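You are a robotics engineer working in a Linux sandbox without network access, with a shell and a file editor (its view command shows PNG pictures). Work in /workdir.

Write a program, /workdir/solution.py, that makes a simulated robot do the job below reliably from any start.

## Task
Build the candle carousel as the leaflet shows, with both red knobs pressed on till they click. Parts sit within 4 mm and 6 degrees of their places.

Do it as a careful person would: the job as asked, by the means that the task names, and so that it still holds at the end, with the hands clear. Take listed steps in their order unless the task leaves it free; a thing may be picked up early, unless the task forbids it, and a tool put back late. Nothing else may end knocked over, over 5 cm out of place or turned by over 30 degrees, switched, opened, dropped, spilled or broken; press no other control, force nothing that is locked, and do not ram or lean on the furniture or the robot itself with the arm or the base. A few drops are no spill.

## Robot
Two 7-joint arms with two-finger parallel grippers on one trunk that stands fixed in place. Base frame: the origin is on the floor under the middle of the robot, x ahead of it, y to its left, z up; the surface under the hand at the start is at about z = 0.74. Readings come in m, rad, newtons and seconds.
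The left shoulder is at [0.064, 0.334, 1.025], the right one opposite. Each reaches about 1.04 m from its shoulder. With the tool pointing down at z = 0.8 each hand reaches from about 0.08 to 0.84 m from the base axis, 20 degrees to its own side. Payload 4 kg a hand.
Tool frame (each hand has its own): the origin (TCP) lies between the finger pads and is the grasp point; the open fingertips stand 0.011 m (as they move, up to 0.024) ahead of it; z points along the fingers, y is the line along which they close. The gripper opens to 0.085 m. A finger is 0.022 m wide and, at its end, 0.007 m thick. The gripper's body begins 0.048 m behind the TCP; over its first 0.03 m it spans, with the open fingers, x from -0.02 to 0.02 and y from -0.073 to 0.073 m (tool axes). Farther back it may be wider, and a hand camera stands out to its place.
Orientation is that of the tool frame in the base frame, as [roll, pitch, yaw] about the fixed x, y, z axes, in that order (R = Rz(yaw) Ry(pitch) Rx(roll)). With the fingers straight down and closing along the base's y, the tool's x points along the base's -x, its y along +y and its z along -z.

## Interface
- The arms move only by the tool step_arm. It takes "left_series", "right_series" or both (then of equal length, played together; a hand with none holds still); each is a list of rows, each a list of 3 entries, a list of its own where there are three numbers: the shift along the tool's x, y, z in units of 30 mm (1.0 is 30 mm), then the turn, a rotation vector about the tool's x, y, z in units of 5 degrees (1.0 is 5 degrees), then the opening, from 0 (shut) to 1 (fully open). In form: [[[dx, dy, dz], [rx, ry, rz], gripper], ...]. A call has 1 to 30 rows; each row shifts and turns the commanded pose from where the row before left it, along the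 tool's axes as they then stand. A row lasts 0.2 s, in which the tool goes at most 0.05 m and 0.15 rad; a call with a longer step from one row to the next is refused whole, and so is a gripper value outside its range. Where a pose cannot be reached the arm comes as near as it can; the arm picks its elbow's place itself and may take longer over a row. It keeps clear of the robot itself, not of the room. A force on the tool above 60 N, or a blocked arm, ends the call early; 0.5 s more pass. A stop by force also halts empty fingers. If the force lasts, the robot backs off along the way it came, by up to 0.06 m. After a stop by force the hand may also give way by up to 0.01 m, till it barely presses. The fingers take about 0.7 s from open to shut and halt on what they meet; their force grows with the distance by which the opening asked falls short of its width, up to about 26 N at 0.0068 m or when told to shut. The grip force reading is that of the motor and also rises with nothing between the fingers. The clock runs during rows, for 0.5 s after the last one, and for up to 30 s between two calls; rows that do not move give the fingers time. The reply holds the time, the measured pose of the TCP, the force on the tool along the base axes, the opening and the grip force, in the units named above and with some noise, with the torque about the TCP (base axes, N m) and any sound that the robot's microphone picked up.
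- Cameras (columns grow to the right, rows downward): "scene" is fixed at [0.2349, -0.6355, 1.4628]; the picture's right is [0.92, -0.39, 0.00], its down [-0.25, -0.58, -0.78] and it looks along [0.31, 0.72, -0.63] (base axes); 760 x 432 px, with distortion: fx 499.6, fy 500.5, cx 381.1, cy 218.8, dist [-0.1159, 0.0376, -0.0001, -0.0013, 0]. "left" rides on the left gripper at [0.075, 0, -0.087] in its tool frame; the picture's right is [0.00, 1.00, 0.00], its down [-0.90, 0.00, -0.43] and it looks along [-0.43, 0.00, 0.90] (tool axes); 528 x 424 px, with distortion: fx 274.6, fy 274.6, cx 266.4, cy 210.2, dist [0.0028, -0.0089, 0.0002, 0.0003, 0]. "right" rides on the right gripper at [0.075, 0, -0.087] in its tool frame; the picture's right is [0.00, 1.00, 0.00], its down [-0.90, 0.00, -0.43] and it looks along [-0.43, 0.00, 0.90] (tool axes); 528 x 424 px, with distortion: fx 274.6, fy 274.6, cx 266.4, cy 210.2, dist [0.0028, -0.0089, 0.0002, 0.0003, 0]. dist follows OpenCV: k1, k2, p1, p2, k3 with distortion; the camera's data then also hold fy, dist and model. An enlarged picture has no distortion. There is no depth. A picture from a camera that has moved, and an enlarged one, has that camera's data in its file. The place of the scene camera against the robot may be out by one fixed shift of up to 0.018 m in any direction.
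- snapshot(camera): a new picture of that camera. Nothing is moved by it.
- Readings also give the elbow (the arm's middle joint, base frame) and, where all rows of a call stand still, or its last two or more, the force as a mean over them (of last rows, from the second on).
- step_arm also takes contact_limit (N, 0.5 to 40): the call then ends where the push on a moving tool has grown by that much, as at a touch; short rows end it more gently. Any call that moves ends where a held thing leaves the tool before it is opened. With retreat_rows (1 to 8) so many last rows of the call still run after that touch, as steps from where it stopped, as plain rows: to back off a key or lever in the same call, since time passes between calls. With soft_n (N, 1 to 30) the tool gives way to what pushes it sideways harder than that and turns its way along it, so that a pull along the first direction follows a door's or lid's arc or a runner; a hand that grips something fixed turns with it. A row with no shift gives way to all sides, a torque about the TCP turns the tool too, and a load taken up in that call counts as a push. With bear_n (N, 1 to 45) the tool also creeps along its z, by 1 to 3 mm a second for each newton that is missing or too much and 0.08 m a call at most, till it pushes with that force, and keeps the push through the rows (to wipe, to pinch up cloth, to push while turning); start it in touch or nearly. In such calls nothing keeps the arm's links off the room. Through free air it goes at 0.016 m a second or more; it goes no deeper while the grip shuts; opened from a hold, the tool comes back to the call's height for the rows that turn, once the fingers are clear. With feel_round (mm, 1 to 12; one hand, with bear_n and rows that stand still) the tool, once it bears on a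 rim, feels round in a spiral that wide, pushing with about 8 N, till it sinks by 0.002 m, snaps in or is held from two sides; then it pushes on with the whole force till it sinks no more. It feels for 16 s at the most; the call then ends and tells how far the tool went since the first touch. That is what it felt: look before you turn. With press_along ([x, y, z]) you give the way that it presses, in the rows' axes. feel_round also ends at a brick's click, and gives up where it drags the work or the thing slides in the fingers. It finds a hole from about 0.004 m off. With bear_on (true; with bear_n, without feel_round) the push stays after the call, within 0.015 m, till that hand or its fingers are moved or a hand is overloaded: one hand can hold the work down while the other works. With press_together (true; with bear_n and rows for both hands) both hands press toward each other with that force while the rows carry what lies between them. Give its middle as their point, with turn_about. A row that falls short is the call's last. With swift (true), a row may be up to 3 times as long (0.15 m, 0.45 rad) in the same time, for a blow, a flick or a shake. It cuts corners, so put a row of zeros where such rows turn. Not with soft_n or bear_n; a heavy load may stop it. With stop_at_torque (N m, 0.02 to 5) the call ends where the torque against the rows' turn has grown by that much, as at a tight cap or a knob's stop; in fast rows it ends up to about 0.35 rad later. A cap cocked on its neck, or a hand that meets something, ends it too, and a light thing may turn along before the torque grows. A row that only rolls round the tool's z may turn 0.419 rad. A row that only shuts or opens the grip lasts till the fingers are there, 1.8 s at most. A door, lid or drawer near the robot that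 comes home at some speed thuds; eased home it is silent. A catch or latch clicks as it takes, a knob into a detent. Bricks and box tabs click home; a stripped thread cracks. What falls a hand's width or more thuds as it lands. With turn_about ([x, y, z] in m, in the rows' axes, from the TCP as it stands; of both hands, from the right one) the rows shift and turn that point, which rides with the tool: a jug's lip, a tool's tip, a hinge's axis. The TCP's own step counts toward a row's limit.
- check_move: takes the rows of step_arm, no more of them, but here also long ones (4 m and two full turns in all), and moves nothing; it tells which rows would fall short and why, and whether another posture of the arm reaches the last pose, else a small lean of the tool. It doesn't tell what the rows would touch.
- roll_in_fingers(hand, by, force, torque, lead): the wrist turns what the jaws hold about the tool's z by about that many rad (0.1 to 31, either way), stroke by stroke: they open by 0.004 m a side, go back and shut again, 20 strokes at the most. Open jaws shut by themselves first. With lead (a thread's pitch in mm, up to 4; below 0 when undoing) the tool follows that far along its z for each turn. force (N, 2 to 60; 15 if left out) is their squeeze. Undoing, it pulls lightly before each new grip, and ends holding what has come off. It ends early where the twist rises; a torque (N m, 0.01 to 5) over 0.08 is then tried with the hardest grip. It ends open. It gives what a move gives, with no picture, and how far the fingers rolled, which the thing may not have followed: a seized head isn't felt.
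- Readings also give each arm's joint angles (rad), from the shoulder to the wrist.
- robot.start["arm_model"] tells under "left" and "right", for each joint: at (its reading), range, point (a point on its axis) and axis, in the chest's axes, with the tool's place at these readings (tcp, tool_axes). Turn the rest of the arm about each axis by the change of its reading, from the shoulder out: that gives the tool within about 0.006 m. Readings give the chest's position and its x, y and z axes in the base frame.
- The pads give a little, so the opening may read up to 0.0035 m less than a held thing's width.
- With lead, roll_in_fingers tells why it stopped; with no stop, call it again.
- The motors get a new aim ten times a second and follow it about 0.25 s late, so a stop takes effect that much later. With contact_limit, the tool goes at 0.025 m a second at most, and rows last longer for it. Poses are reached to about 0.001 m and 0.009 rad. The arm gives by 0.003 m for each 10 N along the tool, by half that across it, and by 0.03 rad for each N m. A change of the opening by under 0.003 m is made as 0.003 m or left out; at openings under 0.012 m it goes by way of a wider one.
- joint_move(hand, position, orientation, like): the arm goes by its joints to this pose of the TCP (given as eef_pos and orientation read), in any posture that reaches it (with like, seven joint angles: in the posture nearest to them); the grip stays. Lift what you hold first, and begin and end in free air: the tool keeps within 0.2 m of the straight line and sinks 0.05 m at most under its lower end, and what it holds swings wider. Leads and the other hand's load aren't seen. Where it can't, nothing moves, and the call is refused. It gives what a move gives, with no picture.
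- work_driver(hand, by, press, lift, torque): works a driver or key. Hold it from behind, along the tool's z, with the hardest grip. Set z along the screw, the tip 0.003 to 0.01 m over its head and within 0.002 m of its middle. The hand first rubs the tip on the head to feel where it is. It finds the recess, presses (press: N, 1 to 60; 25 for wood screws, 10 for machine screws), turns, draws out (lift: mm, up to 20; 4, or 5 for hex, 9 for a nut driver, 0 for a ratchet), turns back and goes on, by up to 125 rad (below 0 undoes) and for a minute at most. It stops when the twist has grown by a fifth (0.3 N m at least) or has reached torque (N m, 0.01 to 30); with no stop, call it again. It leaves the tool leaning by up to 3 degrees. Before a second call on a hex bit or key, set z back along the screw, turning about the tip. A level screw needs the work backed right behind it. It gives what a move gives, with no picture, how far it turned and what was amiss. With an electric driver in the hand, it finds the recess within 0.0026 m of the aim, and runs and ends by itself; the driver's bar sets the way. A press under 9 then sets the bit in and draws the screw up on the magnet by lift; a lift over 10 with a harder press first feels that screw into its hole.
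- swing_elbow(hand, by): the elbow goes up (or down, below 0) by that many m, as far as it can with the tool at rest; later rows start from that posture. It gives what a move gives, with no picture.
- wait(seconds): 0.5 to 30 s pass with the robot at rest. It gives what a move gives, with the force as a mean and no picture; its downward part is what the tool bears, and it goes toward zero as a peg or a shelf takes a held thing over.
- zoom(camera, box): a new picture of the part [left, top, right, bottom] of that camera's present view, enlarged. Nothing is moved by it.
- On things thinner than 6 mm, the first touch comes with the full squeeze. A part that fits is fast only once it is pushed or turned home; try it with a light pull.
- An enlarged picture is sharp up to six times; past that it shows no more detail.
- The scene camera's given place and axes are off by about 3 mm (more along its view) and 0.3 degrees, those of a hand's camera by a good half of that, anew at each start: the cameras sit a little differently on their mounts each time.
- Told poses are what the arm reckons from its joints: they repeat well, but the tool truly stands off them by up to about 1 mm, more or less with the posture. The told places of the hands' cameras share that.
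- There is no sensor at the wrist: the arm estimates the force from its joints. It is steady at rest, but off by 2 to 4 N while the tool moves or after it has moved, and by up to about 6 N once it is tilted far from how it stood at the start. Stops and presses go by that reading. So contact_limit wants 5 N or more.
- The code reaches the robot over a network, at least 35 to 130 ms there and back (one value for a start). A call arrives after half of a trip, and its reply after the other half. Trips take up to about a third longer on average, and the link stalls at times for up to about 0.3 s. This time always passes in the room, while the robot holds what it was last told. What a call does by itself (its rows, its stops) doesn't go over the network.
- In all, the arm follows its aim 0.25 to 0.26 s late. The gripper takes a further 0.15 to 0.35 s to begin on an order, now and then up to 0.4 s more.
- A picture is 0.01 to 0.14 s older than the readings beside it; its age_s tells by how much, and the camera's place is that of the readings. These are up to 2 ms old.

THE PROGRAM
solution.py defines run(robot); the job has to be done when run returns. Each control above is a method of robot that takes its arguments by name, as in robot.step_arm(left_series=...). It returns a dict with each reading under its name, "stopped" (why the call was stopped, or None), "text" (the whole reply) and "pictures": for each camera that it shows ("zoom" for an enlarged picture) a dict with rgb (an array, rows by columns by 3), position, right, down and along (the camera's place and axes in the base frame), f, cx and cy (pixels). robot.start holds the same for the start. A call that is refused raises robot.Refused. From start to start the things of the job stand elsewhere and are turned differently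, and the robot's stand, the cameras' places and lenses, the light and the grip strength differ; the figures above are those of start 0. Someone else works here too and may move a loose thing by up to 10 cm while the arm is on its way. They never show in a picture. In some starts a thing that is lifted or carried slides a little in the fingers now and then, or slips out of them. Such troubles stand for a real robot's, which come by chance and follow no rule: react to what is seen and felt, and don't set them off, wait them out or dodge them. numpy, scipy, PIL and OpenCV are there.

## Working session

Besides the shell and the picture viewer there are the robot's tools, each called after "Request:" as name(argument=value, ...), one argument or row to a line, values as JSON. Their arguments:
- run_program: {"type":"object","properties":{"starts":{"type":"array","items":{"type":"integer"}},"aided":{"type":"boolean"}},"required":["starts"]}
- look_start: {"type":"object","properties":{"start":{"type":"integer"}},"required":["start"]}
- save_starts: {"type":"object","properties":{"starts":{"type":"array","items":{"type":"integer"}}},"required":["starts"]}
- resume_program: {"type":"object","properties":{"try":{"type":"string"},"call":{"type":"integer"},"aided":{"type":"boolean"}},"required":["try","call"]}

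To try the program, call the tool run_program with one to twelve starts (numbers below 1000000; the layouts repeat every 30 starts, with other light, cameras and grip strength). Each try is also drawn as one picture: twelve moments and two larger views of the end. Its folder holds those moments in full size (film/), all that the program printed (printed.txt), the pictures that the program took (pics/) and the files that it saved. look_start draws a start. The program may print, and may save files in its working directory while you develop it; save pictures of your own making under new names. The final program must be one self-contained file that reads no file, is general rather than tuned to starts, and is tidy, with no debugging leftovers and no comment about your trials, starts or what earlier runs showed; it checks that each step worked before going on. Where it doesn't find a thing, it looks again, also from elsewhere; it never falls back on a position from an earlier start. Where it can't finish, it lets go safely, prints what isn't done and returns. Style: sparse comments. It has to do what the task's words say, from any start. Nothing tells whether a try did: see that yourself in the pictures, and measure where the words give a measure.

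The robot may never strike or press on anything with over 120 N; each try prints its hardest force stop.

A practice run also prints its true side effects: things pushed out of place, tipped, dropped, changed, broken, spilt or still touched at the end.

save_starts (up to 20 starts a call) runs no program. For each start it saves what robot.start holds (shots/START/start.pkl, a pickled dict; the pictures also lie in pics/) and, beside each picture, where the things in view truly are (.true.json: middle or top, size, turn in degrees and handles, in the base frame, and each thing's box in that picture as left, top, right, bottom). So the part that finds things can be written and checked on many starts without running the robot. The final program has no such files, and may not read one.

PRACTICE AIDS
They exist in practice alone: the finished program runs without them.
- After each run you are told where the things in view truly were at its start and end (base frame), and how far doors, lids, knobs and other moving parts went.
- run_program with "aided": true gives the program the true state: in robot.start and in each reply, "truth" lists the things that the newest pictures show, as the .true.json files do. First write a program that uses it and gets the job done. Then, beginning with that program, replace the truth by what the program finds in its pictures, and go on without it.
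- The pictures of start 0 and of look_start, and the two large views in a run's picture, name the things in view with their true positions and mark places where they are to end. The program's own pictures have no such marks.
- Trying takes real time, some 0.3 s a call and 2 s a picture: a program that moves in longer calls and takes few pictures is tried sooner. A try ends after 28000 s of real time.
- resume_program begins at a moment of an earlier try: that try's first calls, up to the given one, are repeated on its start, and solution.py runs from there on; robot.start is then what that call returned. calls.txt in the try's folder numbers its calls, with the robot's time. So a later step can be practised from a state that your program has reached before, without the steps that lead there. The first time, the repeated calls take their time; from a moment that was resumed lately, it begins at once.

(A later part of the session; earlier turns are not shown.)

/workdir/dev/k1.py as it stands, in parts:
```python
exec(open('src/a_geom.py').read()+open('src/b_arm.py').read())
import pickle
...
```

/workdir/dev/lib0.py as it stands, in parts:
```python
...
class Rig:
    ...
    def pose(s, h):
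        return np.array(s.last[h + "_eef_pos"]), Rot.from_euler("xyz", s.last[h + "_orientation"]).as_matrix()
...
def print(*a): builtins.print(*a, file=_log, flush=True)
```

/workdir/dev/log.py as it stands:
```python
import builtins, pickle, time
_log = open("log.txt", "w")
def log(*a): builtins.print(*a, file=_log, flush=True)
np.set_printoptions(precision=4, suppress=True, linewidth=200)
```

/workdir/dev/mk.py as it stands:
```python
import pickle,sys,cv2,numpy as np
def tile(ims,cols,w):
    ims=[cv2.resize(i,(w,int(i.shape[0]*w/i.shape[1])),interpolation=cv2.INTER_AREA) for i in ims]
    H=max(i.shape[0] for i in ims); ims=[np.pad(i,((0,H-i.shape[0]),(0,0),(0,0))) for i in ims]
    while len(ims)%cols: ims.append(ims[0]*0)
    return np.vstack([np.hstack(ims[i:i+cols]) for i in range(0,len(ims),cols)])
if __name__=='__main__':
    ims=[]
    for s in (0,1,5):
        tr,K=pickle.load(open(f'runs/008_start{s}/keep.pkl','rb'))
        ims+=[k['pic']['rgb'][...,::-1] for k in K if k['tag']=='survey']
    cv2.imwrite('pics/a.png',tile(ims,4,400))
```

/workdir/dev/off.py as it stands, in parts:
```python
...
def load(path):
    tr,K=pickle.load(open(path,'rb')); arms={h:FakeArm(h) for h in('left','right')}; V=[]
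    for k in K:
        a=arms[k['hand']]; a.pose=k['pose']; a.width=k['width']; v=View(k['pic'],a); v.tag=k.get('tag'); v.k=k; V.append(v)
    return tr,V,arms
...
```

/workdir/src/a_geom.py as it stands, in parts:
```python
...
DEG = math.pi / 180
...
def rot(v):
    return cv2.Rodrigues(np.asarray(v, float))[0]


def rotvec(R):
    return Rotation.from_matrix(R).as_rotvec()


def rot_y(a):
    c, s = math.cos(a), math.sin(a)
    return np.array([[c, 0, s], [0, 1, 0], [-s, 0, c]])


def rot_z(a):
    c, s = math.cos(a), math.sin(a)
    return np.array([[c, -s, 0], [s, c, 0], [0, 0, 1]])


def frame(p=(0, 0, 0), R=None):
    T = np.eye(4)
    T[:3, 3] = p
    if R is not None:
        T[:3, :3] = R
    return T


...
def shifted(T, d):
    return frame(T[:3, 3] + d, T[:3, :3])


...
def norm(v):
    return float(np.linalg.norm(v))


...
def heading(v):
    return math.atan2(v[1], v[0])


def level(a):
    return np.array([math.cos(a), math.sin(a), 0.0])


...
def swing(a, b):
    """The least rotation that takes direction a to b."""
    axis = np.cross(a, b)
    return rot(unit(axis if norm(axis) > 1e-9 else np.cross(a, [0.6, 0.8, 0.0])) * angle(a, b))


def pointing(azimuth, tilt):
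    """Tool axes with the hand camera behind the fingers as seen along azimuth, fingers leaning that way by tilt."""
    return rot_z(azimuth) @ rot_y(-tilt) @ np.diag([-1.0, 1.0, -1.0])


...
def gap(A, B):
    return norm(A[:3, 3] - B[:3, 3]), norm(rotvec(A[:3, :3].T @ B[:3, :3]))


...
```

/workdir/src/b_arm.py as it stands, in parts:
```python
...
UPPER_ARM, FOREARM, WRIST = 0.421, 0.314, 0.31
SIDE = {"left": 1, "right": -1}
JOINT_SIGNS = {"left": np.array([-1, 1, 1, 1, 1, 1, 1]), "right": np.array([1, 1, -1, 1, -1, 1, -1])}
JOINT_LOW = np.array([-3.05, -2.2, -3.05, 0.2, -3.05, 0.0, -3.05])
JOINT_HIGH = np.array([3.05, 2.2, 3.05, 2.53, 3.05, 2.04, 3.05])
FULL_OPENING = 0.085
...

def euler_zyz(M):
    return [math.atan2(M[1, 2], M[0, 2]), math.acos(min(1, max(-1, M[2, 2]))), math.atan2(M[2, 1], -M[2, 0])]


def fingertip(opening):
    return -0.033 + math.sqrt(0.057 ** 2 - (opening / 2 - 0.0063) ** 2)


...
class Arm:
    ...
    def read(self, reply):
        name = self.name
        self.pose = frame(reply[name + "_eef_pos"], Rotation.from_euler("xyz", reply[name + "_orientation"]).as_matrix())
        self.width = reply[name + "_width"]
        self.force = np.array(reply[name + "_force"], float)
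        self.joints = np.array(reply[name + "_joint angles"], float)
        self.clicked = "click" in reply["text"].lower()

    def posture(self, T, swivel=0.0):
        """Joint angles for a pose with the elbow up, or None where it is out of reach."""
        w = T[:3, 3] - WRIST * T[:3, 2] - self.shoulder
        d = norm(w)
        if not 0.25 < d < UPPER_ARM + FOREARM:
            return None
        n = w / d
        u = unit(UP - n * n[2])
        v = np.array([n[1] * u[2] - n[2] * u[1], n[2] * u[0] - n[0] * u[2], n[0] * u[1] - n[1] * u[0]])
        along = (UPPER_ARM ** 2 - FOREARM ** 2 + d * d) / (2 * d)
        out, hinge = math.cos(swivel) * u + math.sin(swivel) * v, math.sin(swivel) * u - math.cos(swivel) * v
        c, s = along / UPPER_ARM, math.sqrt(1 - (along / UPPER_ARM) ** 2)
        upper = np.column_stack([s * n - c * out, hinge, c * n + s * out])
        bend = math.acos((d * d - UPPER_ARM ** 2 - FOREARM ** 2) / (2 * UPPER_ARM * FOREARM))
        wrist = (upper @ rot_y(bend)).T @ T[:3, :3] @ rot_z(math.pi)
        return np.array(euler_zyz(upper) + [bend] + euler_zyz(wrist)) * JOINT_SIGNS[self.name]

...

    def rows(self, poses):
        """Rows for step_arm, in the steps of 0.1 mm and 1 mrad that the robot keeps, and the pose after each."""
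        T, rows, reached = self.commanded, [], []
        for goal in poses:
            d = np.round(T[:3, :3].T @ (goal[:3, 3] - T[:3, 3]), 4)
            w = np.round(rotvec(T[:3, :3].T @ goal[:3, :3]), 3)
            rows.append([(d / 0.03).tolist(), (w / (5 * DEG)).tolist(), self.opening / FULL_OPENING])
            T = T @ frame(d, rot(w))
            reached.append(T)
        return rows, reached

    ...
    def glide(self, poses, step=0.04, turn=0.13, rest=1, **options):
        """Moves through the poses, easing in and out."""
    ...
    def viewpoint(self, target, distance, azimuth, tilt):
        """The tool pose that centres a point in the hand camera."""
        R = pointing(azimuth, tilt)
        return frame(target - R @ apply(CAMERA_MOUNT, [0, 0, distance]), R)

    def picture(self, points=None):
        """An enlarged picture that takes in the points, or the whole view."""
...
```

```bash
cd /workdir && python3 - <<'E'
import re
s=open('src/b_arm.py').read()
s=s.replace("JOINT_LOW = np.array([-3.05, -2.2, -3.05, 0.2, -3.05, 0.0, -3.05])","JOINT_LOW = np.array([-2.5, -0.05, -3.05, 0.15, -2.5, 0.0, -3.05])")
s=s.replace("JOINT_HIGH = np.array([3.05, 2.2, 3.05, 2.53, 3.05, 2.04, 3.05])","JOINT_HIGH = np.array([2.5, 2.2, 3.05, 2.53, 2.5, 2.04, 3.05])")
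a=s.index("    def posture(");b=s.index("    def rows(")
s=s[:a]+'''    def posture(self, T):
        """Joint angles for a pose with the elbow up, or None where it is out of reach."""
        w = T[:3, 3] - WRIST * T[:3, 2] - self.shoulder
        d = norm(w)
        if not 0.25 < d < UPPER_ARM + FOREARM:
            return None
        bend = math.acos((d * d - UPPER_ARM ** 2 - FOREARM ** 2) / (2 * UPPER_ARM * FOREARM))
        pitch = math.acos(w[2] / d) - math.acos((UPPER_ARM ** 2 - FOREARM ** 2 + d * d) / (2 * d * UPPER_ARM))
        M = (rot_z(heading(w)) @ rot_y(pitch + bend)).T @ T[:3, :3]
        wrist = [math.atan2(M[1, 2], M[0, 2]), math.acos(min(1, max(-1, M[2, 2]))), math.atan2(-M[2, 1], M[2, 0])]
        return np.array([heading(w), pitch, 0, bend] + wrist) * JOINT_SIGNS[self.name]

    def slack(self, T):
        """How far the joints stay from their limits at a pose (rad), and the wrist's roll there."""
        q = self.posture(T)
        if q is None:
            return -1.0, 0.0
        return float(min((q - JOINT_LOW).min(), (JOINT_HIGH - q).min())), float(q[6])

    def sweep(self, A, B):
        """Poses from A to B along which the wrist rolls evenly, so that it never meets its stop."""
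        first, last = self.slack(A)[1], self.slack(B)[1]
        lean = rotvec(swing(A[:3, 2], B[:3, 2]))
        count = math.ceil(max(gap(A, B)[0] / 0.02, norm(lean) / 0.12, abs(last - first) / 0.12, 1))
        poses = []
        for t in np.arange(1, count) / count:
            T = frame(A[:3, 3] + t * (B[:3, 3] - A[:3, 3]), rot(lean * t) @ A[:3, :3])
            poses.append(self.rolled(T, first + t * (last - first) - self.slack(T)[1]))
        return poses + [B]

    def rolled(self, T, by):
        return T @ frame(R=rot_z(by * SIDE[self.name]))

'''+s[b:]
a=s.index("def euler_zyz");b=s.index("def fingertip")
s=s[:a]+s[b:]
open('src/b_arm.py','w').write(s)
E
cat > dev/o5.py <<'E'
from off import *
class R: pass
r=R(); r.start=pickle.load(open(f'/workdir/shots/1/start.pkl','rb'))
for h in('left','right'):
    a=Arm(r,h); print(a.posture(a.pose), a.posture(a.rolled(a.pose,-0.3)))
    t=time.time()
    for i in range(1000): a.slack(a.pose)
    print(time.time()-t)
E
cd dev; python3 o5.py
cat > t6.py <<'E'
KEEP = []
class View:
    def __init__(s, pic, arm):
        s.d = dict(pic=pic, hand=arm.name, pose=arm.pose, width=arm.width)
        KEEP.append(s.d)
def run(robot):
    L, R = Arm(robot, "left"), Arm(robot, "right")
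    T = {}
    for t in robot.start["truth"]: T.setdefault(t["name"], []).append(np.array(t["centre"]))
    def go(a, V, rest=2):
        path = a.sweep(a.commanded, V)
        sl = min(a.slack(p)[0] for p in path)
        if sl < 0.05:
            log("skip", a.name, V[:3, 3], sl); return False
        st = a.glide(path, rest=rest)
        log(a.name, V[:3, 3], st, round(sl, 2), a.joints, a.joints - a.posture(V), np.array(gap(a.pose, V)))
        return True
    park = lambda a: frame([0.43, 0.46 * SIDE[a.name], 1.03], pointing(math.pi, 0))
    for a in (L, R):
        high = frame([max(a.pose[0, 3], 0.48), a.pose[1, 3], 1.04], a.pose[:3, :3])
        a.glide([high] + [a.rolled(high, -a.joints[6] * t) for t in (0.25, 0.5)])
        log(a.name, a.joints, a.joints - a.posture(a.pose))
        rep = robot.swing_elbow(hand=a.name, by=0.3); a.read(rep); a.commanded = a.pose
        log(a.name, rep["text"][-200:], a.joints, a.joints - a.posture(a.pose))
        go(a, park(a))
    base = T["carousel base"][0] + [0, 0, 0.007]
    ring = base + 0.11 * np.array([level(x) for x in np.arange(12) * 0.5236])
    for a in (L, R):
        S = SIDE[a.name]
        for y in (0.42, 0.14):
            go(a, frame([0.53, y * S, 1.07], pointing(math.pi, -10 * DEG)))
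            a.picture().d["tag"] = "survey"
            for b in ([0, 0, 330, 265], [198, 0, 528, 265]):
                View(robot.zoom(camera=a.name, box=b)["pictures"]["zoom"], a).d["tag"] = "tile"
        a.picture(ring).d["tag"] = "base"
        hd = heading(base - a.shoulder)
        for az, tilt, dist in ((-40, 25, 0.34), (-100, 5, 0.29), (180, -25, 0.33), (100, 5, 0.29), (40, 25, 0.34)):
            V = a.viewpoint(base, dist, hd + S * az * DEG, tilt * DEG)
            V[2, 3] = max(V[2, 3], 0.98)
            for k in range(12):
                if a.slack(V)[0] > 0.2: break
                V = shifted(V, -0.015 * level(hd))
            if go(a, V): a.picture(ring).d["tag"] = "base"
        if a is L and T.get("carousel fan"):
            c = T["carousel fan"][0]
            for az, tilt in ((40, 45), (-40, 45), (-60, 60)):
                V = a.viewpoint(c, 0.3, heading(c - a.shoulder) + az * DEG, tilt * DEG)
                V[2, 3] = max(V[2, 3], 0.88)
                if go(a, shifted(V, [0, 0, 1.0 - V[2, 3]])):
                    if go(a, V): a.picture(c + 0.09 * np.vstack([np.eye(3)[:2], -np.eye(3)[:2]])).d["tag"] = "carousel fan"
                    go(a, shifted(V, [0, 0, 1.0 - V[2, 3]]))
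        go(a, park(a))
    pickle.dump((robot.start["truth"], KEEP), open("keep.pkl", "wb"))
E
cd ..; cat src/a_geom.py src/b_arm.py dev/log.py dev/t6.py > solution.py
```

```text
[ 0.3   0.43  0.    1.51 -0.    1.19  2.84] [ 0.3   0.43  0.    1.51 -0.    1.19  2.54]
0.01687479019165039
[ 0.05  0.18 -0.    1.58 -0.    1.38  3.09] [ 0.05  0.18 -0.    1.58 -0.    1.38  2.79]
0.016865968704223633
```

Request:
run_program(
  starts=[2,3,4,6,7,8,9,10,13,14,16,19],
  aided=true,
)

```text
start 2: the program ran to its end; ended at 106 s after 59 calls; force stops 0; side effects: none; picture: runs/009_start2/film.png
truly, at the start (base frame, m): carousel base middle [0.636, 0.14, 0.753], turned -90.0 degrees; carousel turntable middle [0.512, -0.109, 0.827], turned 104.0 degrees; turned fir tree middle [0.436, 0.154, 0.771], turned -88.0 degrees; turned snowman middle [0.482, -0.278, 0.769], turned 98.0 degrees; carousel pillar middle [0.633, -0.163, 0.825], turned -67.0 degrees; carousel pillar middle [0.657, -0.219, 0.825], turned -67.0 degrees; carousel bridge middle [0.505, 0.355, 0.745], turned -119.0 degrees; carousel fan middle [0.632, 0.575, 0.765], turned -90.0 degrees; carousel tealight middle [0.479, 0.063, 0.748], turned -24.0 degrees; carousel tealight middle [0.432, 0.212, 0.748], turned -62.0 degrees; ball knob middle [0.423, -0.039, 0.751], turned 169.0 degrees; ball knob middle [0.631, -0.29, 0.751], turned -87.0 degrees; spindle block middle [0.621, -0.136, 0.751], turned -67.0 degrees; box leaflet middle [0.861, -0.08, 0.873], turned 90.0 degrees; carousel leaflet middle [0.879, 0.38, 0.873], turned -90.0 degrees
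truly, at the end (base frame, m): carousel base middle [0.636, 0.14, 0.753], turned -90.0 degrees; carousel turntable middle [0.512, -0.109, 0.827], turned 104.0 degrees; turned fir tree middle [0.436, 0.154, 0.771], turned -88.0 degrees; turned snowman middle [0.482, -0.278, 0.769], turned 98.0 degrees; carousel pillar middle [0.633, -0.163, 0.825], turned -67.0 degrees; carousel pillar middle [0.657, -0.219, 0.825], turned -67.0 degrees; carousel bridge middle [0.505, 0.355, 0.745], turned -119.0 degrees; carousel fan middle [0.632, 0.575, 0.765], turned -90.0 degrees; carousel tealight middle [0.479, 0.063, 0.748], turned -24.0 degrees; carousel tealight middle [0.432, 0.212, 0.748], turned -62.0 degrees; ball knob middle [0.423, -0.039, 0.751], turned 169.0 degrees; ball knob middle [0.631, -0.29, 0.751], turned -87.0 degrees

start 3: the program ran to its end; ended at 104 s after 59 calls; force stops 0; side effects: none; picture: runs/009_start3/film.png
truly, at the start (base frame, m): carousel base middle [0.622, 0.106, 0.753], turned -86.0 degrees; carousel turntable middle [0.684, -0.121, 0.842], turned -59.0 degrees; turned fir tree middle [0.44, -0.063, 0.771], turned 11.0 degrees; turned snowman middle [0.538, -0.258, 0.769], turned -62.0 degrees; carousel pillar middle [0.686, -0.211, 0.825], turned -89.0 degrees; carousel pillar middle [0.688, -0.271, 0.825], turned -89.0 degrees; carousel bridge middle [0.495, 0.262, 0.745], turned -177.0 degrees; carousel fan middle [0.681, 0.336, 0.765], turned -180.0 degrees; carousel tealight middle [0.536, 0.338, 0.748], turned 95.0 degrees; carousel tealight middle [0.479, -0.152, 0.748], turned -165.0 degrees; ball knob middle [0.539, -0.089, 0.751], turned -39.0 degrees; ball knob middle [0.455, -0.232,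 0.751], turned 124.0 degrees; spindle block middle [0.686, -0.181, 0.751], turned -89.0 degrees; carousel leaflet middle [0.887, 0.323, 0.873], turned -89.0 degrees
truly, at the end (base frame, m): carousel base middle [0.622, 0.106, 0.753], turned -86.0 degrees; carousel turntable middle [0.684, -0.121, 0.842], turned -59.0 degrees; turned fir tree middle [0.44, -0.063, 0.771], turned 11.0 degrees; turned snowman middle [0.538, -0.258, 0.769], turned -62.0 degrees; carousel pillar middle [0.686, -0.211, 0.825], turned -89.0 degrees; carousel pillar middle [0.688, -0.271, 0.825], turned -89.0 degrees; carousel bridge middle [0.495, 0.262, 0.745], turned -177.0 degrees; carousel fan middle [0.681, 0.336, 0.765], turned -180.0 degrees; carousel tealight middle [0.536, 0.338, 0.748], turned 95.0 degrees; carousel tealight middle [0.479, -0.152, 0.748], turned -165.0 degrees; ball knob middle [0.539, -0.089, 0.751], turned -39.0 degrees; ball knob middle [0.455, -0.232, 0.751], turned 124.0 degrees

start 4: the program ran to its end; ended at 103 s after 59 calls; force stops 0; side effects: none; picture: runs/009_start4/film.png
truly, at the start (base frame, m): carousel base middle [0.619, 0.082, 0.753], turned -97.0 degrees; carousel turntable middle [0.473, -0.202, 0.832], turned 95.0 degrees; turned fir tree middle [0.574, -0.364, 0.771], turned -152.0 degrees; turned snowman middle [0.493, -0.088, 0.769], turned 112.0 degrees; carousel pillar middle [0.687, -0.255, 0.825], turned -90.0 degrees; carousel pillar middle [0.687, -0.315, 0.825], turned -90.0 degrees; carousel bridge middle [0.472, 0.454, 0.745], turned 61.0 degrees; carousel fan middle [0.658, 0.423, 0.765], turned -88.0 degrees; carousel tealight middle [0.543, 0.261, 0.748], turned -43.0 degrees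; carousel tealight middle [0.451, 0.037, 0.748], turned 17.0 degrees; ball knob middle [0.425, -0.294, 0.751], turned -6.0 degrees; ball knob middle [0.559, -0.223, 0.751], turned -64.0 degrees; spindle block middle [0.687, -0.225, 0.751], turned -90.0 degrees; box leaflet middle [0.861, -0.13, 0.873], turned 90.0 degrees; carousel leaflet middle [0.874, 0.349, 0.873], turned -91.0 degrees
truly, at the end (base frame, m): carousel base middle [0.619, 0.082, 0.753], turned -97.0 degrees; carousel turntable middle [0.473, -0.202, 0.832], turned 95.0 degrees; turned fir tree middle [0.574, -0.364, 0.771], turned -152.0 degrees; turned snowman middle [0.493, -0.088, 0.769], turned 112.0 degrees; carousel pillar middle [0.687, -0.255, 0.825], turned -90.0 degrees; carousel pillar middle [0.687, -0.315, 0.825], turned -90.0 degrees; carousel bridge middle [0.472, 0.454, 0.745], turned 61.0 degrees; carousel fan middle [0.658, 0.423, 0.765], turned -88.0 degrees; carousel tealight middle [0.543, 0.261, 0.748], turned -43.0 degrees; carousel tealight middle [0.451, 0.037, 0.748], turned 17.0 degrees; ball knob middle [0.425, -0.294, 0.751], turned -6.0 degrees; ball knob middle [0.559, -0.223, 0.751], turned -64.0 degrees; spindle block middle [0.687, -0.225, 0.751], turned -90.0 degrees

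start 6: the program ran to its end; ended at 103 s after 59 calls; force stops 0; side effects: none; picture: runs/009_start6/film.png
truly, at the start (base frame, m): carousel base middle [0.626, 0.018, 0.753], turned -92.0 degrees; carousel turntable middle [0.585, -0.217, 0.832], turned -88.0 degrees; turned fir tree middle [0.551, -0.422, 0.771], turned 53.0 degrees; turned snowman middle [0.506, -0.336, 0.769], turned -175.0 degrees; carousel pillar middle [0.696, -0.28, 0.825], turned -92.0 degrees; carousel pillar middle [0.694, -0.34, 0.825], turned -92.0 degrees; carousel bridge middle [0.481, 0.445, 0.745], turned 99.0 degrees; carousel fan middle [0.647, 0.323, 0.765], turned -157.0 degrees; carousel tealight middle [0.444, 0.303, 0.748], turned 121.0 degrees; carousel tealight middle [0.511, -0.13, 0.748], turned 1.0 degrees; ball knob middle [0.426, -0.202, 0.751], turned -19.0 degrees; ball knob middle [0.588, -0.322, 0.751], turned 150.0 degrees; spindle block middle [0.697, -0.25, 0.751], turned -92.0 degrees; carousel leaflet middle [0.888, 0.264, 0.873], turned -91.0 degrees
truly, at the end (base frame, m): carousel base middle [0.626, 0.018, 0.753], turned -92.0 degrees; carousel turntable middle [0.585, -0.217, 0.832], turned -88.0 degrees; turned fir tree middle [0.551, -0.422, 0.771], turned 53.0 degrees; turned snowman middle [0.506, -0.336, 0.769], turned -175.0 degrees; carousel pillar middle [0.696, -0.28, 0.825], turned -92.0 degrees; carousel pillar middle [0.694, -0.34, 0.825], turned -92.0 degrees; carousel bridge middle [0.481, 0.445, 0.745], turned 99.0 degrees; carousel fan middle [0.647, 0.323, 0.765], turned -157.0 degrees; carousel tealight middle [0.444, 0.303, 0.748], turned 121.0 degrees; carousel tealight middle [0.511, -0.13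, 0.748], turned 1.0 degrees; ball knob middle [0.426, -0.202, 0.751], turned -19.0 degrees; ball knob middle [0.588, -0.322, 0.751], turned 150.0 degrees; spindle block middle [0.697, -0.25, 0.751], turned -92.0 degrees

start 7: the program ran to its end; ended at 103 s after 59 calls; force stops 0; side effects: none; picture: runs/009_start7/film.png
truly, at the start (base frame, m): carousel base middle [0.614, -0.021, 0.753], turned -4.0 degrees; carousel turntable middle [0.648, -0.519, 0.832], turned 127.0 degrees; turned fir tree middle [0.67, -0.186, 0.771], turned 73.0 degrees; turned snowman middle [0.593, -0.2, 0.769], turned 96.0 degrees; carousel pillar middle [0.66, -0.365, 0.825], turned -90.0 degrees; carousel pillar middle [0.66, -0.425, 0.825], turned -90.0 degrees; carousel bridge middle [0.449, 0.208, 0.745], turned -112.0 degrees; carousel fan middle [0.631, 0.249, 0.765], turned -27.0 degrees; carousel tealight middle [0.42, -0.032, 0.748], turned -162.0 degrees; carousel tealight middle [0.467, -0.2, 0.748], turned 85.0 degrees; ball knob middle [0.513, -0.396, 0.751], turned 96.0 degrees; ball knob middle [0.575, -0.365, 0.751], turned -107.0 degrees; spindle block middle [0.66, -0.335, 0.751], turned -90.0 degrees; carousel leaflet middle [0.879, 0.209, 0.873], turned -89.0 degrees; box leaflet middle [0.861, -0.28, 0.873], turned 90.0 degrees
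truly, at the end (base frame, m): carousel base middle [0.614, -0.021, 0.753], turned -4.0 degrees; carousel turntable middle [0.648, -0.519, 0.832], turned 127.0 degrees; turned fir tree middle [0.67, -0.186, 0.771], turned 73.0 degrees; turned snowman middle [0.593, -0.2, 0.769], turned 96.0 degrees; carousel pillar middle [0.66, -0.365, 0.825], turned -90.0 degrees; carousel pillar middle [0.66, -0.425, 0.825], turned -90.0 degrees; carousel bridge middle [0.449, 0.208, 0.745], turned -112.0 degrees; carousel fan middle [0.631, 0.249, 0.765], turned -27.0 degrees; carousel tealight middle [0.42, -0.032, 0.748], turned -162.0 degrees; carousel tealight middle [0.467, -0.2, 0.748], turned 85.0 degrees; ball knob middle [0.513, -0.396, 0.751], turned 96.0 degrees; ball knob middle [0.575, -0.365, 0.751], turned -107.0 degrees; spindle block middle [0.66, -0.335, 0.751], turned -90.0 degrees

start 8: the program ran to its end; ended at 104 s after 59 calls; force stops 0; side effects: none; picture: runs/009_start8/film.png
truly, at the start (base frame, m): carousel base middle [0.635, 0.1, 0.753], turned -90.0 degrees; carousel turntable middle [0.477, -0.345, 0.832], turned 159.0 degrees; turned fir tree middle [0.645, -0.387, 0.771], turned 77.0 degrees; turned snowman middle [0.41, -0.027, 0.769], turned 53.0 degrees; carousel pillar middle [0.688, -0.189, 0.825], turned -89.0 degrees; carousel pillar middle [0.688, -0.249, 0.825], turned -89.0 degrees; carousel bridge middle [0.577, 0.506, 0.745], turned 27.0 degrees; carousel fan middle [0.633, 0.338, 0.765], turned -84.0 degrees; carousel tealight middle [0.542, -0.124, 0.748], turned -38.0 degrees; carousel tealight middle [0.483, 0.089, 0.748], turned 171.0 degrees; ball knob middle [0.452, -0.103, 0.751],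 turned 20.0 degrees; ball knob middle [0.603, -0.105, 0.751], turned 130.0 degrees; spindle block middle [0.687, -0.159, 0.751], turned -89.0 degrees; box leaflet middle [0.861, -0.13, 0.873], turned 90.0 degrees; carousel leaflet middle [0.889, 0.323, 0.873], turned -91.0 degrees
truly, at the end (base frame, m): carousel base middle [0.635, 0.1, 0.753], turned -90.0 degrees; carousel turntable middle [0.477, -0.345, 0.832], turned 159.0 degrees; turned fir tree middle [0.645, -0.387, 0.771], turned 77.0 degrees; turned snowman middle [0.41, -0.027, 0.769], turned 53.0 degrees; carousel pillar middle [0.688, -0.189, 0.825], turned -89.0 degrees; carousel pillar middle [0.688, -0.249, 0.825], turned -89.0 degrees; carousel bridge middle [0.577, 0.506, 0.745], turned 27.0 degrees; carousel fan middle [0.633, 0.338, 0.765], turned -84.0 degrees; carousel tealight middle [0.542, -0.124, 0.748], turned -38.0 degrees; carousel tealight middle [0.483, 0.089, 0.748], turned 171.0 degrees; ball knob middle [0.452, -0.103, 0.751], turned 20.0 degrees; ball knob middle [0.603, -0.105, 0.751], turned 130.0 degrees

start 9: the program ran to its end; ended at 102 s after 59 calls; force stops 0; side effects: none; picture: runs/009_start9/film.png
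truly, at the start (base frame, m): carousel base middle [0.629, -0.034, 0.753], turned -86.0 degrees; carousel turntable middle [0.585, -0.224, 0.827], turned 80.0 degrees; turned fir tree middle [0.456, -0.081, 0.771], turned 129.0 degrees; turned snowman middle [0.501, -0.264, 0.769], turned 51.0 degrees; carousel pillar middle [0.665, -0.357, 0.825], turned -86.0 degrees; carousel pillar middle [0.67, -0.417, 0.825], turned -86.0 degrees; carousel bridge middle [0.478, 0.308, 0.745], turned 81.0 degrees; carousel fan middle [0.651, 0.26, 0.765], turned -107.0 degrees; carousel tealight middle [0.44, 0.079, 0.748], turned -34.0 degrees; carousel tealight middle [0.536, -0.43, 0.748], turned 162.0 degrees; ball knob middle [0.452, -0.15, 0.751], turned -151.0 degrees; ball knob middle [0.537, -0.489, 0.751], turned -59.0 degrees; spindle block middle [0.663, -0.327, 0.751], turned -86.0 degrees; carousel leaflet middle [0.877, 0.199, 0.873], turned -90.0 degrees
truly, at the end (base frame, m): carousel base middle [0.629, -0.034, 0.753], turned -86.0 degrees; carousel turntable middle [0.585, -0.224, 0.827], turned 80.0 degrees; turned fir tree middle [0.456, -0.081, 0.771], turned 129.0 degrees; turned snowman middle [0.501, -0.264, 0.769], turned 51.0 degrees; carousel bridge middle [0.478, 0.308, 0.745], turned 81.0 degrees; carousel fan middle [0.651, 0.26, 0.765], turned -107.0 degrees; carousel tealight middle [0.44, 0.079, 0.748], turned -34.0 degrees; carousel tealight middle [0.536, -0.43, 0.748], turned 162.0 degrees; ball knob middle [0.452, -0.15, 0.751], turned -151.0 degrees; ball knob middle [0.537, -0.489, 0.751], turned -59.0 degrees; spindle block middle [0.663, -0.327, 0.751], turned -86.0 degrees

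start 10: the program ran to its end; ended at 103 s after 59 calls; force stops 0; side effects: none; picture: runs/009_start10/film.png
truly, at the start (base frame, m): carousel base middle [0.634, 0.049, 0.753], turned -88.0 degrees; carousel turntable middle [0.578, -0.164, 0.828], turned 151.0 degrees; turned fir tree middle [0.432, 0.005, 0.771], turned 177.0 degrees; turned snowman middle [0.494, -0.391, 0.769], turned -98.0 degrees; carousel pillar middle [0.663, -0.249, 0.825], turned -84.0 degrees; carousel pillar middle [0.67, -0.309, 0.825], turned -84.0 degrees; carousel bridge middle [0.504, 0.422, 0.745], turned -64.0 degrees; carousel fan middle [0.659, 0.386, 0.765], turned -90.0 degrees; carousel tealight middle [0.573, 0.229, 0.748], turned 57.0 degrees; carousel tealight middle [0.549, -0.272, 0.748], turned -142.0 degrees; ball knob middle [0.46, -0.312, 0.751], turned -23.0 degrees; ball knob middle [0.582, -0.402, 0.751], turned -121.0 degrees; spindle block middle [0.66, -0.22, 0.751], turned -84.0 degrees; box leaflet middle [0.861, -0.18, 0.873], turned 90.0 degrees; carousel leaflet middle [0.873, 0.259, 0.873], turned -92.0 degrees
truly, at the end (base frame, m): carousel base middle [0.634, 0.049, 0.753], turned -88.0 degrees; carousel turntable middle [0.578, -0.164, 0.828], turned 151.0 degrees; turned fir tree middle [0.432, 0.005, 0.771], turned 177.0 degrees; turned snowman middle [0.494, -0.391, 0.769], turned -98.0 degrees; carousel pillar middle [0.663, -0.249, 0.825], turned -84.0 degrees; carousel pillar middle [0.67, -0.309, 0.825], turned -84.0 degrees; carousel bridge middle [0.504, 0.422, 0.745], turned -64.0 degrees; carousel fan middle [0.659, 0.386, 0.765], turned -90.0 degrees; carousel tealight middle [0.573, 0.229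, 0.748], turned 57.0 degrees; carousel tealight middle [0.549, -0.272, 0.748], turned -142.0 degrees; ball knob middle [0.46, -0.312, 0.751], turned -23.0 degrees; ball knob middle [0.582, -0.402, 0.751], turned -121.0 degrees; spindle block middle [0.66, -0.22, 0.751], turned -84.0 degrees

start 13: the program ran to its end; ended at 102 s after 59 calls; force stops 0; side effects: none; picture: runs/009_start13/film.png
truly, at the start (base frame, m): carousel base middle [0.627, 0.093, 0.753], turned -88.0 degrees; carousel turntable middle [0.534, -0.164, 0.827], turned 120.0 degrees; turned fir tree middle [0.41, -0.321, 0.771], turned -99.0 degrees; turned snowman middle [0.458, -0.218, 0.769], turned 40.0 degrees; carousel pillar middle [0.654, -0.255, 0.825], turned -86.0 degrees; carousel pillar middle [0.657, -0.315, 0.825], turned -86.0 degrees; carousel bridge middle [0.5, 0.362, 0.745], turned 78.0 degrees; carousel fan middle [0.651, 0.324, 0.765], turned 4.0 degrees; carousel tealight middle [0.437, 0.226, 0.748], turned -54.0 degrees; carousel tealight middle [0.442, 0.12, 0.748], turned 9.0 degrees; ball knob middle [0.532, -0.336, 0.751], turned 141.0 degrees; ball knob middle [0.557, -0.244, 0.751], turned 158.0 degrees; spindle block middle [0.652, -0.225, 0.751], turned -86.0 degrees; box leaflet middle [0.861, -0.13, 0.873], turned 90.0 degrees
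truly, at the end (base frame, m): carousel base middle [0.627, 0.093, 0.753], turned -88.0 degrees; carousel turntable middle [0.49, -0.176, 0.826], turned 118.0 degrees; turned fir tree middle [0.41, -0.321, 0.771], turned -99.0 degrees; turned snowman middle [0.458, -0.218, 0.769], turned 40.0 degrees; carousel pillar middle [0.654, -0.255, 0.825], turned -86.0 degrees; carousel pillar middle [0.657, -0.315, 0.825], turned -86.0 degrees; carousel bridge middle [0.5, 0.362, 0.745], turned 78.0 degrees; carousel fan middle [0.651, 0.324, 0.765], turned 4.0 degrees; carousel tealight middle [0.437, 0.226, 0.748], turned -54.0 degrees; carousel tealight middle [0.442, 0.12, 0.748], turned 9.0 degrees; ball knob middle [0.532, -0.336, 0.751], turned 141.0 degrees; ball knob middle [0.557, -0.244, 0.751], turned 158.0 degrees; spindle block middle [0.652, -0.225, 0.751], turned -86.0 degrees

start 14: the program ran to its end; ended at 104 s after 59 calls; force stops 0; side effects: none; picture: runs/009_start14/film.png
truly, at the start (base frame, m): carousel base middle [0.594, 0.009, 0.753], turned -86.0 degrees; carousel turntable middle [0.564, -0.231, 0.827], turned -145.0 degrees; turned fir tree middle [0.725, -0.388, 0.771], turned 156.0 degrees; turned snowman middle [0.393, -0.254, 0.769], turned -46.0 degrees; carousel pillar middle [0.656, -0.341, 0.825], turned -88.0 degrees; carousel pillar middle [0.658, -0.401, 0.825], turned -88.0 degrees; carousel bridge middle [0.474, 0.204, 0.745], turned 145.0 degrees; carousel fan middle [0.655, 0.285, 0.765], turned -90.0 degrees; carousel tealight middle [0.423, 0.061, 0.748], turned 51.0 degrees; carousel tealight middle [0.468, -0.229, 0.748], turned 130.0 degrees; ball knob middle [0.595, -0.476, 0.751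], turned 10.0 degrees; ball knob middle [0.545, -0.432, 0.751], turned 59.0 degrees; spindle block middle [0.655, -0.311, 0.751], turned -88.0 degrees; box leaflet middle [0.861, -0.23, 0.873], turned 90.0 degrees
truly, at the end (base frame, m): carousel base middle [0.594, 0.009, 0.753], turned -86.0 degrees; carousel turntable middle [0.564, -0.231, 0.827], turned -145.0 degrees; turned fir tree middle [0.725, -0.388, 0.771], turned 156.0 degrees; turned snowman middle [0.393, -0.254, 0.769], turned -46.0 degrees; carousel pillar middle [0.656, -0.341, 0.825], turned -88.0 degrees; carousel pillar middle [0.658, -0.401, 0.825], turned -88.0 degrees; carousel bridge middle [0.474, 0.204, 0.745], turned 145.0 degrees; carousel fan middle [0.655, 0.285, 0.765], turned -90.0 degrees; carousel tealight middle [0.423, 0.061, 0.748], turned 51.0 degrees; carousel tealight middle [0.468, -0.229, 0.748], turned 130.0 degrees; ball knob middle [0.595, -0.476, 0.751], turned 10.0 degrees; ball knob middle [0.545, -0.432, 0.751], turned 59.0 degrees; spindle block middle [0.655, -0.311, 0.751], turned -88.0 degrees

start 16: the program ran to its end; ended at 107 s after 59 calls; force stops 0; side effects: none; picture: runs/009_start16/film.png
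truly, at the start (base frame, m): carousel base middle [0.639, -0.011, 0.753], turned -88.0 degrees; carousel turntable middle [0.536, -0.289, 0.832], turned 81.0 degrees; turned fir tree middle [0.594, -0.471, 0.771], turned 136.0 degrees; turned snowman middle [0.441, -0.217, 0.769], turned 0.0 degrees; carousel pillar middle [0.681, -0.297, 0.825], turned -79.0 degrees; carousel pillar middle [0.692, -0.355, 0.825], turned -79.0 degrees; carousel bridge middle [0.491, 0.235, 0.745], turned 77.0 degrees; carousel fan middle [0.645, 0.215, 0.765], turned -81.0 degrees; carousel tealight middle [0.441, -0.028, 0.748], turned -7.0 degrees; carousel tealight middle [0.443, 0.045, 0.748], turned 134.0 degrees; ball knob middle [0.545, -0.185, 0.751], turned 103.0 degrees; ball knob middle [0.412, -0.293, 0.751], turned -62.0 degrees; carousel leaflet middle [0.879, 0.185, 0.873], turned -91.0 degrees; spindle block middle [0.675, -0.267, 0.751], turned -79.0 degrees
truly, at the end (base frame, m): carousel base middle [0.639, -0.011, 0.753], turned -88.0 degrees; carousel turntable middle [0.536, -0.289, 0.832], turned 81.0 degrees; turned fir tree middle [0.594, -0.471, 0.771], turned 136.0 degrees; turned snowman middle [0.441, -0.217, 0.769], turned 0.0 degrees; carousel pillar middle [0.681, -0.297, 0.825], turned -79.0 degrees; carousel pillar middle [0.692, -0.355, 0.825], turned -79.0 degrees; carousel bridge middle [0.491, 0.235, 0.745], turned 77.0 degrees; carousel fan middle [0.645, 0.215, 0.765], turned -81.0 degrees; carousel tealight middle [0.441, -0.028, 0.748], turned -7.0 degrees; carousel tealight middle [0.443, 0.045, 0.748], turned 134.0 degrees; ball knob middle [0.545, -0.185, 0.751], turned 103.0 degrees; ball knob middle [0.412, -0.293, 0.751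], turned -62.0 degrees; spindle block middle [0.675, -0.267, 0.751], turned -79.0 degrees

start 19: the program ran to its end; ended at 107 s after 59 calls; force stops 0; side effects: none; picture: runs/009_start19/film.png
truly, at the start (base frame, m): carousel base middle [0.62, 0.045, 0.753], turned -84.0 degrees; carousel turntable middle [0.663, -0.42, 0.832], turned -113.0 degrees; turned fir tree middle [0.46, -0.435, 0.771], turned -38.0 degrees; turned snowman middle [0.722, -0.191, 0.769], turned -1.0 degrees; carousel pillar middle [0.66, -0.265, 0.825], turned -90.0 degrees; carousel pillar middle [0.66, -0.325, 0.825], turned -90.0 degrees; carousel bridge middle [0.457, 0.272, 0.745], turned 58.0 degrees; carousel fan middle [0.652, 0.407, 0.765], turned 156.0 degrees; carousel tealight middle [0.591, 0.247, 0.748], turned -64.0 degrees; carousel tealight middle [0.436, 0.101, 0.748], turned 139.0 degrees; ball knob middle [0.506, -0.188, 0.751], turned 13.0 degrees; ball knob middle [0.577, -0.154, 0.751], turned 126.0 degrees; spindle block middle [0.66, -0.235, 0.751], turned -90.0 degrees; carousel leaflet middle [0.887, 0.268, 0.873], turned -90.0 degrees
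truly, at the end (base frame, m): carousel base middle [0.62, 0.045, 0.753], turned -84.0 degrees; carousel turntable middle [0.663, -0.42, 0.832], turned -113.0 degrees; turned fir tree middle [0.46, -0.435, 0.771], turned -38.0 degrees; turned snowman middle [0.722, -0.191, 0.769], turned -1.0 degrees; carousel pillar middle [0.66, -0.265, 0.825], turned -90.0 degrees; carousel pillar middle [0.66, -0.325, 0.825], turned -90.0 degrees; carousel bridge middle [0.457, 0.272, 0.745], turned 58.0 degrees; carousel fan middle [0.652, 0.407, 0.765], turned 156.0 degrees; carousel tealight middle [0.591, 0.247, 0.748], turned -64.0 degrees; carousel tealight middle [0.436, 0.101, 0.748], turned 139.0 degrees; ball knob middle [0.506, -0.188, 0.751], turned 13.0 degrees; ball knob middle [0.577, -0.154, 0.751], turned 126.0 degrees; spindle block middle [0.66, -0.235, 0.751], turned -90.0 degrees
```

```bash
cd /workdir && cut -c1-260 runs/009_start14/log.txt; grep -h skip runs/009*/log.txt | head -20; cat > dev/o2.py <<'E'
from off import *
ims=[]
for s in (2,7,13,14,19):
    tr,V,arms=load(f'/workdir/runs/009_start{s}/keep.pkl')
    ims+=[v.rgb[:300,:,::-1] for v in V if v.tag=='survey']
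cv2.imwrite('/workdir/pics/a.png',tile(ims,4,480))
ims=[]
for s in (2,7,13):
    tr,V,arms=load(f'/workdir/runs/009_start{s}/keep.pkl')
    ims+=[v.rgb[:,:,::-1] for v in V if v.tag=='carousel fan']
cv2.imwrite('/workdir/pics/b.png',tile(ims,3,528))
E
cd dev; python3 o2.py
```

```text
left [ 0.171  0.389 -0.335  1.415  0.126  1.363  1.372] [-0.2273  0.0236 -0.335  -0.0096  0.1274  0.007  -0.111 ]
left les: [-0.574, 0.672, -1.016, 1.417, 0.572, 1.363, 2.684]
right_elbow: [0.2719, -0.4772, 1.357]
chest position: [0.0001, -0.0001, 1.0247]
chest axes: [[1.0, 0.0, 0.0], [0.0, 1.0, 0.0], [0.0, 0.0, 1.0]] [ 0.171  0.389 -0.335  1.415  0.126  1.363  1.374] [-0.2264  0.023  -0.335  -0.0088  0.1285  0.0058 -0.1121]
left [0.43 0.46 1.03] None 0.26 [-0.222  0.213  0.152  1.672 -0.038  1.253  0.382] [ 0.1159 -0.0099  0.152   0.0148 -0.038  -0.0085  0.0441] [0.0014 0.0079]
right [-0.415  0.524 -0.691  1.3    0.33   1.431  1.55 ] [-0.4044  0.0891 -0.691  -0.0178  0.3279  0.0422 -0.2633]
right bow: [0.2369, -0.3508, 1.406]
right hand out of reach, approached as far as the arm can: row 1
chest position: [0.0001, -0.0001, 1.0247]
chest axes: [[1.0, 0.0, 0.0], [0.0, 1.0, 0.0], [0.0, 0.0, 1.0]] [-0.086  0.44  -0.115  1.316  0.051  1.389  1.775] [-0.0754  0.0058 -0.115  -0.0032  0.0492  0.0019 -0.0402]
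right [ 0.43 -0.46  1.03] None 0.27 [-0.131  0.218  0.26   1.669 -0.056  1.26   0.394] [ 0.2069 -0.0049  0.26    0.0118 -0.056  -0.0015  0.0561] [0.0007 0.0065]
left [0.53 0.42 1.07] None 0.28 [-0.134  0.276  0.11   1.471 -0.075  1.225  0.257] [ 0.079  -0.0044  0.11    0.0069 -0.036  -0.0017  0.034 ] [0.0007 0.0025]
left [0.53 0.14 1.07] None 0.31 [ 0.405  0.356 -0.033  1.356  0.089  1.272 -0.45 ] [-0.0233  0.0002 -0.033  -0.0007  0.0134  0.0011 -0.0051] [0.0006 0.0041]
left [0.5427 0.1579 0.98  ] None 0.39 [ 0.255  0.407  0.209  1.67  -0.595  0.972 -1.653] [ 0.146  -0.0012  0.209   0.0078 -0.1006  0.0352  0.0883] [0.001  0.0055]
left [0.6365 0.0579 0.98  ] None 0.43 [ 0.435  0.899  0.117  0.667 -0.175  1.606 -1.223] [ 0.0343 -0.0071  0.117   0.0155 -0.092  -0.005   0.035 ] [0.0005 0.0046]
left [0.5695 0.0237 0.98  ] None 0.5 [ 0.429  0.461 -0.168  1.585  0.143  0.668 -0.117] [-0.1122  0.0091 -0.168  -0.0059  0.143   0.0056 -0.117 ] [0.0003 0.0043]
left [ 0.5708 -0.0514  0.98  ] None 0.43 [ 0.569  0.939 -0.407  0.635  0.408  1.644  1.136] [-0.1127  0.0329 -0.407  -0.0165  0.325   0.033  -0.122 ] [0.0008 0.0038]
left [ 0.4384 -0.0156  0.98  ] None 0.46 [ 0.586  0.471 -0.564  1.649  0.77   1.065  1.525] [-0.3875  0.0628 -0.564  -0.0132  0.2756  0.1282 -0.2163] [0.0006 0.0037]
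left [0.5183 0.1869 1.    ] None 0.41 [ 0.541  0.379 -0.297  1.897  1.072  1.084  1.065] [-0.2275  0.0204 -0.297  -0.0057  0.09    0.093  -0.0702] [0.0007 0.0063]
left [0.5183 0.1869 0.88  ] None 0.44 [ 0.602  0.613 -0.223  2.026  1.316  0.937  0.672] [-0.1665  0.0163 -0.223  -0.009   0.0708  0.1124 -0.0409] [0.0004 0.0043]
left [0.5183 0.1869 1.    ] None 0.41 [ 0.541  0.379 -0.297  1.894  1.066  1.082  1.073] [-0.2275  0.0204 -0.297  -0.0087  0.084   0.091  -0.0622] [0.0004 0.0014]
left [0.5347 0.4025 1.    ] None 0.14 [-0.518  0.354  0.127  1.908 -1.012  1.025 -1.112] [ 0.0995 -0.0046  0.127   0.0053 -0.03    0.034   0.0232] [0.0002 0.0056]
left [0.5347 0.4025 0.88  ] None 0.44 [-0.574  0.595  0.063  2.04  -1.271  0.857 -0.688] [ 0.0435 -0.0017  0.063   0.005  -0.0258  0.0324  0.0249] [0.0005 0.0044]
left [0.5347 0.4025 1.    ] None 0.41 [-0.52   0.358  0.133  1.906 -1.018  1.035 -1.107] [ 0.0975 -0.0006  0.133   0.0033 -0.036   0.044   0.0282] [0.0007 0.0041]
left [0.5743 0.4529 1.    ] stopped in row 5 (left hand): the arm was blocked; the commanded pose is now the measured one 0.5 [-0.654  0.6    0.091  1.621 -1.011  1.358 -0.956] [ 0.088  -0.1388  0.091   0.1737 -0.0286 -0.1289 -0.0544] [0.023  0.1584]
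left [0.5743 0.4529 0.88  ] stopped in row 3 (left hand): the arm was blocked; the commanded pose is now the measured one 0.69 [-0.656  0.618  0.084  1.623 -1.012  1.354 -0.932] [ 0.086  -0.315   0.084   0.1118  0.0043  0.0072 -0.2498] [0.1163 0.1444]
left [0.5743 0.4529 1.    ] stopped in row 2 (left hand): the arm was blocked (forearm on something outside); the commanded pose is now the measured one 0.55 [-0.656  0.621  0.077  1.614 -1.012  1.368 -0.925] [ 0.086  -0.1178  0.077   0.1667 -0.0296 -0.1189 -0
left [0.43 0.46 1.03] None 0.27 [-0.407  0.23  -0.077  1.653  0.014  1.262  0.328] [-0.0691  0.0071 -0.077  -0.0042  0.014   0.0005 -0.0099] [0.0018 0.0059]
right [ 0.53 -0.42  1.07] None 0.28 [-0.051  0.278  0.215  1.473 -0.101  1.227  0.274] [ 0.162  -0.0024  0.215   0.0089 -0.062   0.0003  0.051 ] [0.0014 0.0077]
right [ 0.53 -0.14  1.07] None 0.31 [ 0.473  0.36   0.065  1.353  0.054  1.272 -0.422] [ 0.0447  0.0042  0.065  -0.0037 -0.0216  0.0011  0.0229] [0.0015 0.0059]
right [ 0.5464 -0.1411  0.98  ] None 0.4 [ 0.337  0.431  0.286  1.641 -0.632  1.004 -1.642] [ 0.1948  0.0047  0.286   0.008  -0.1423  0.0611  0.1142] [0.0012 0.005 ]
right [ 0.6377 -0.0388  0.98  ] None 0.39 [ 0.473  0.944  0.185  0.576 -0.234  1.662 -1.215] [ 0.0458 -0.0009  0.185   0.0048 -0.1507  0.0098  0.0485] [0.0004 0.0066]
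right [ 0.5699 -0.0063  0.98  ] None 0.5 [ 0.52   0.476 -0.066  1.55   0.056  0.681 -0.042] [-0.0456  0.004  -0.066  -0.0074  0.056   0.0052 -0.042 ] [0.0013 0.0024]
right [0.5693 0.0689 0.98  ] None 0.39 [ 0.621  0.962 -0.309  0.569  0.332  1.662  1.18 ] [-0.0831  0.0171 -0.309  -0.0022  0.2487  0.0098 -0.0835] [0.0011 0.004 ]
right [0.4379 0.0298 0.98  ] None 0.48 [ 0.677  0.473 -0.456  1.618  0.717  1.049  1.583] [-0.3121  0.0467 -0.456  -0.015   0.2273  0.1061 -0.1732] [0.0007 0.003 ]
right [ 0.43 -0.46  1.03] None 0.15 [-0.178  0.215  0.206  1.67  -0.051  1.257  0.396] [ 0.1599 -0.0079  0.206   0.0128 -0.051  -0.0045  0.0581] [0.0007 0.0075]
```

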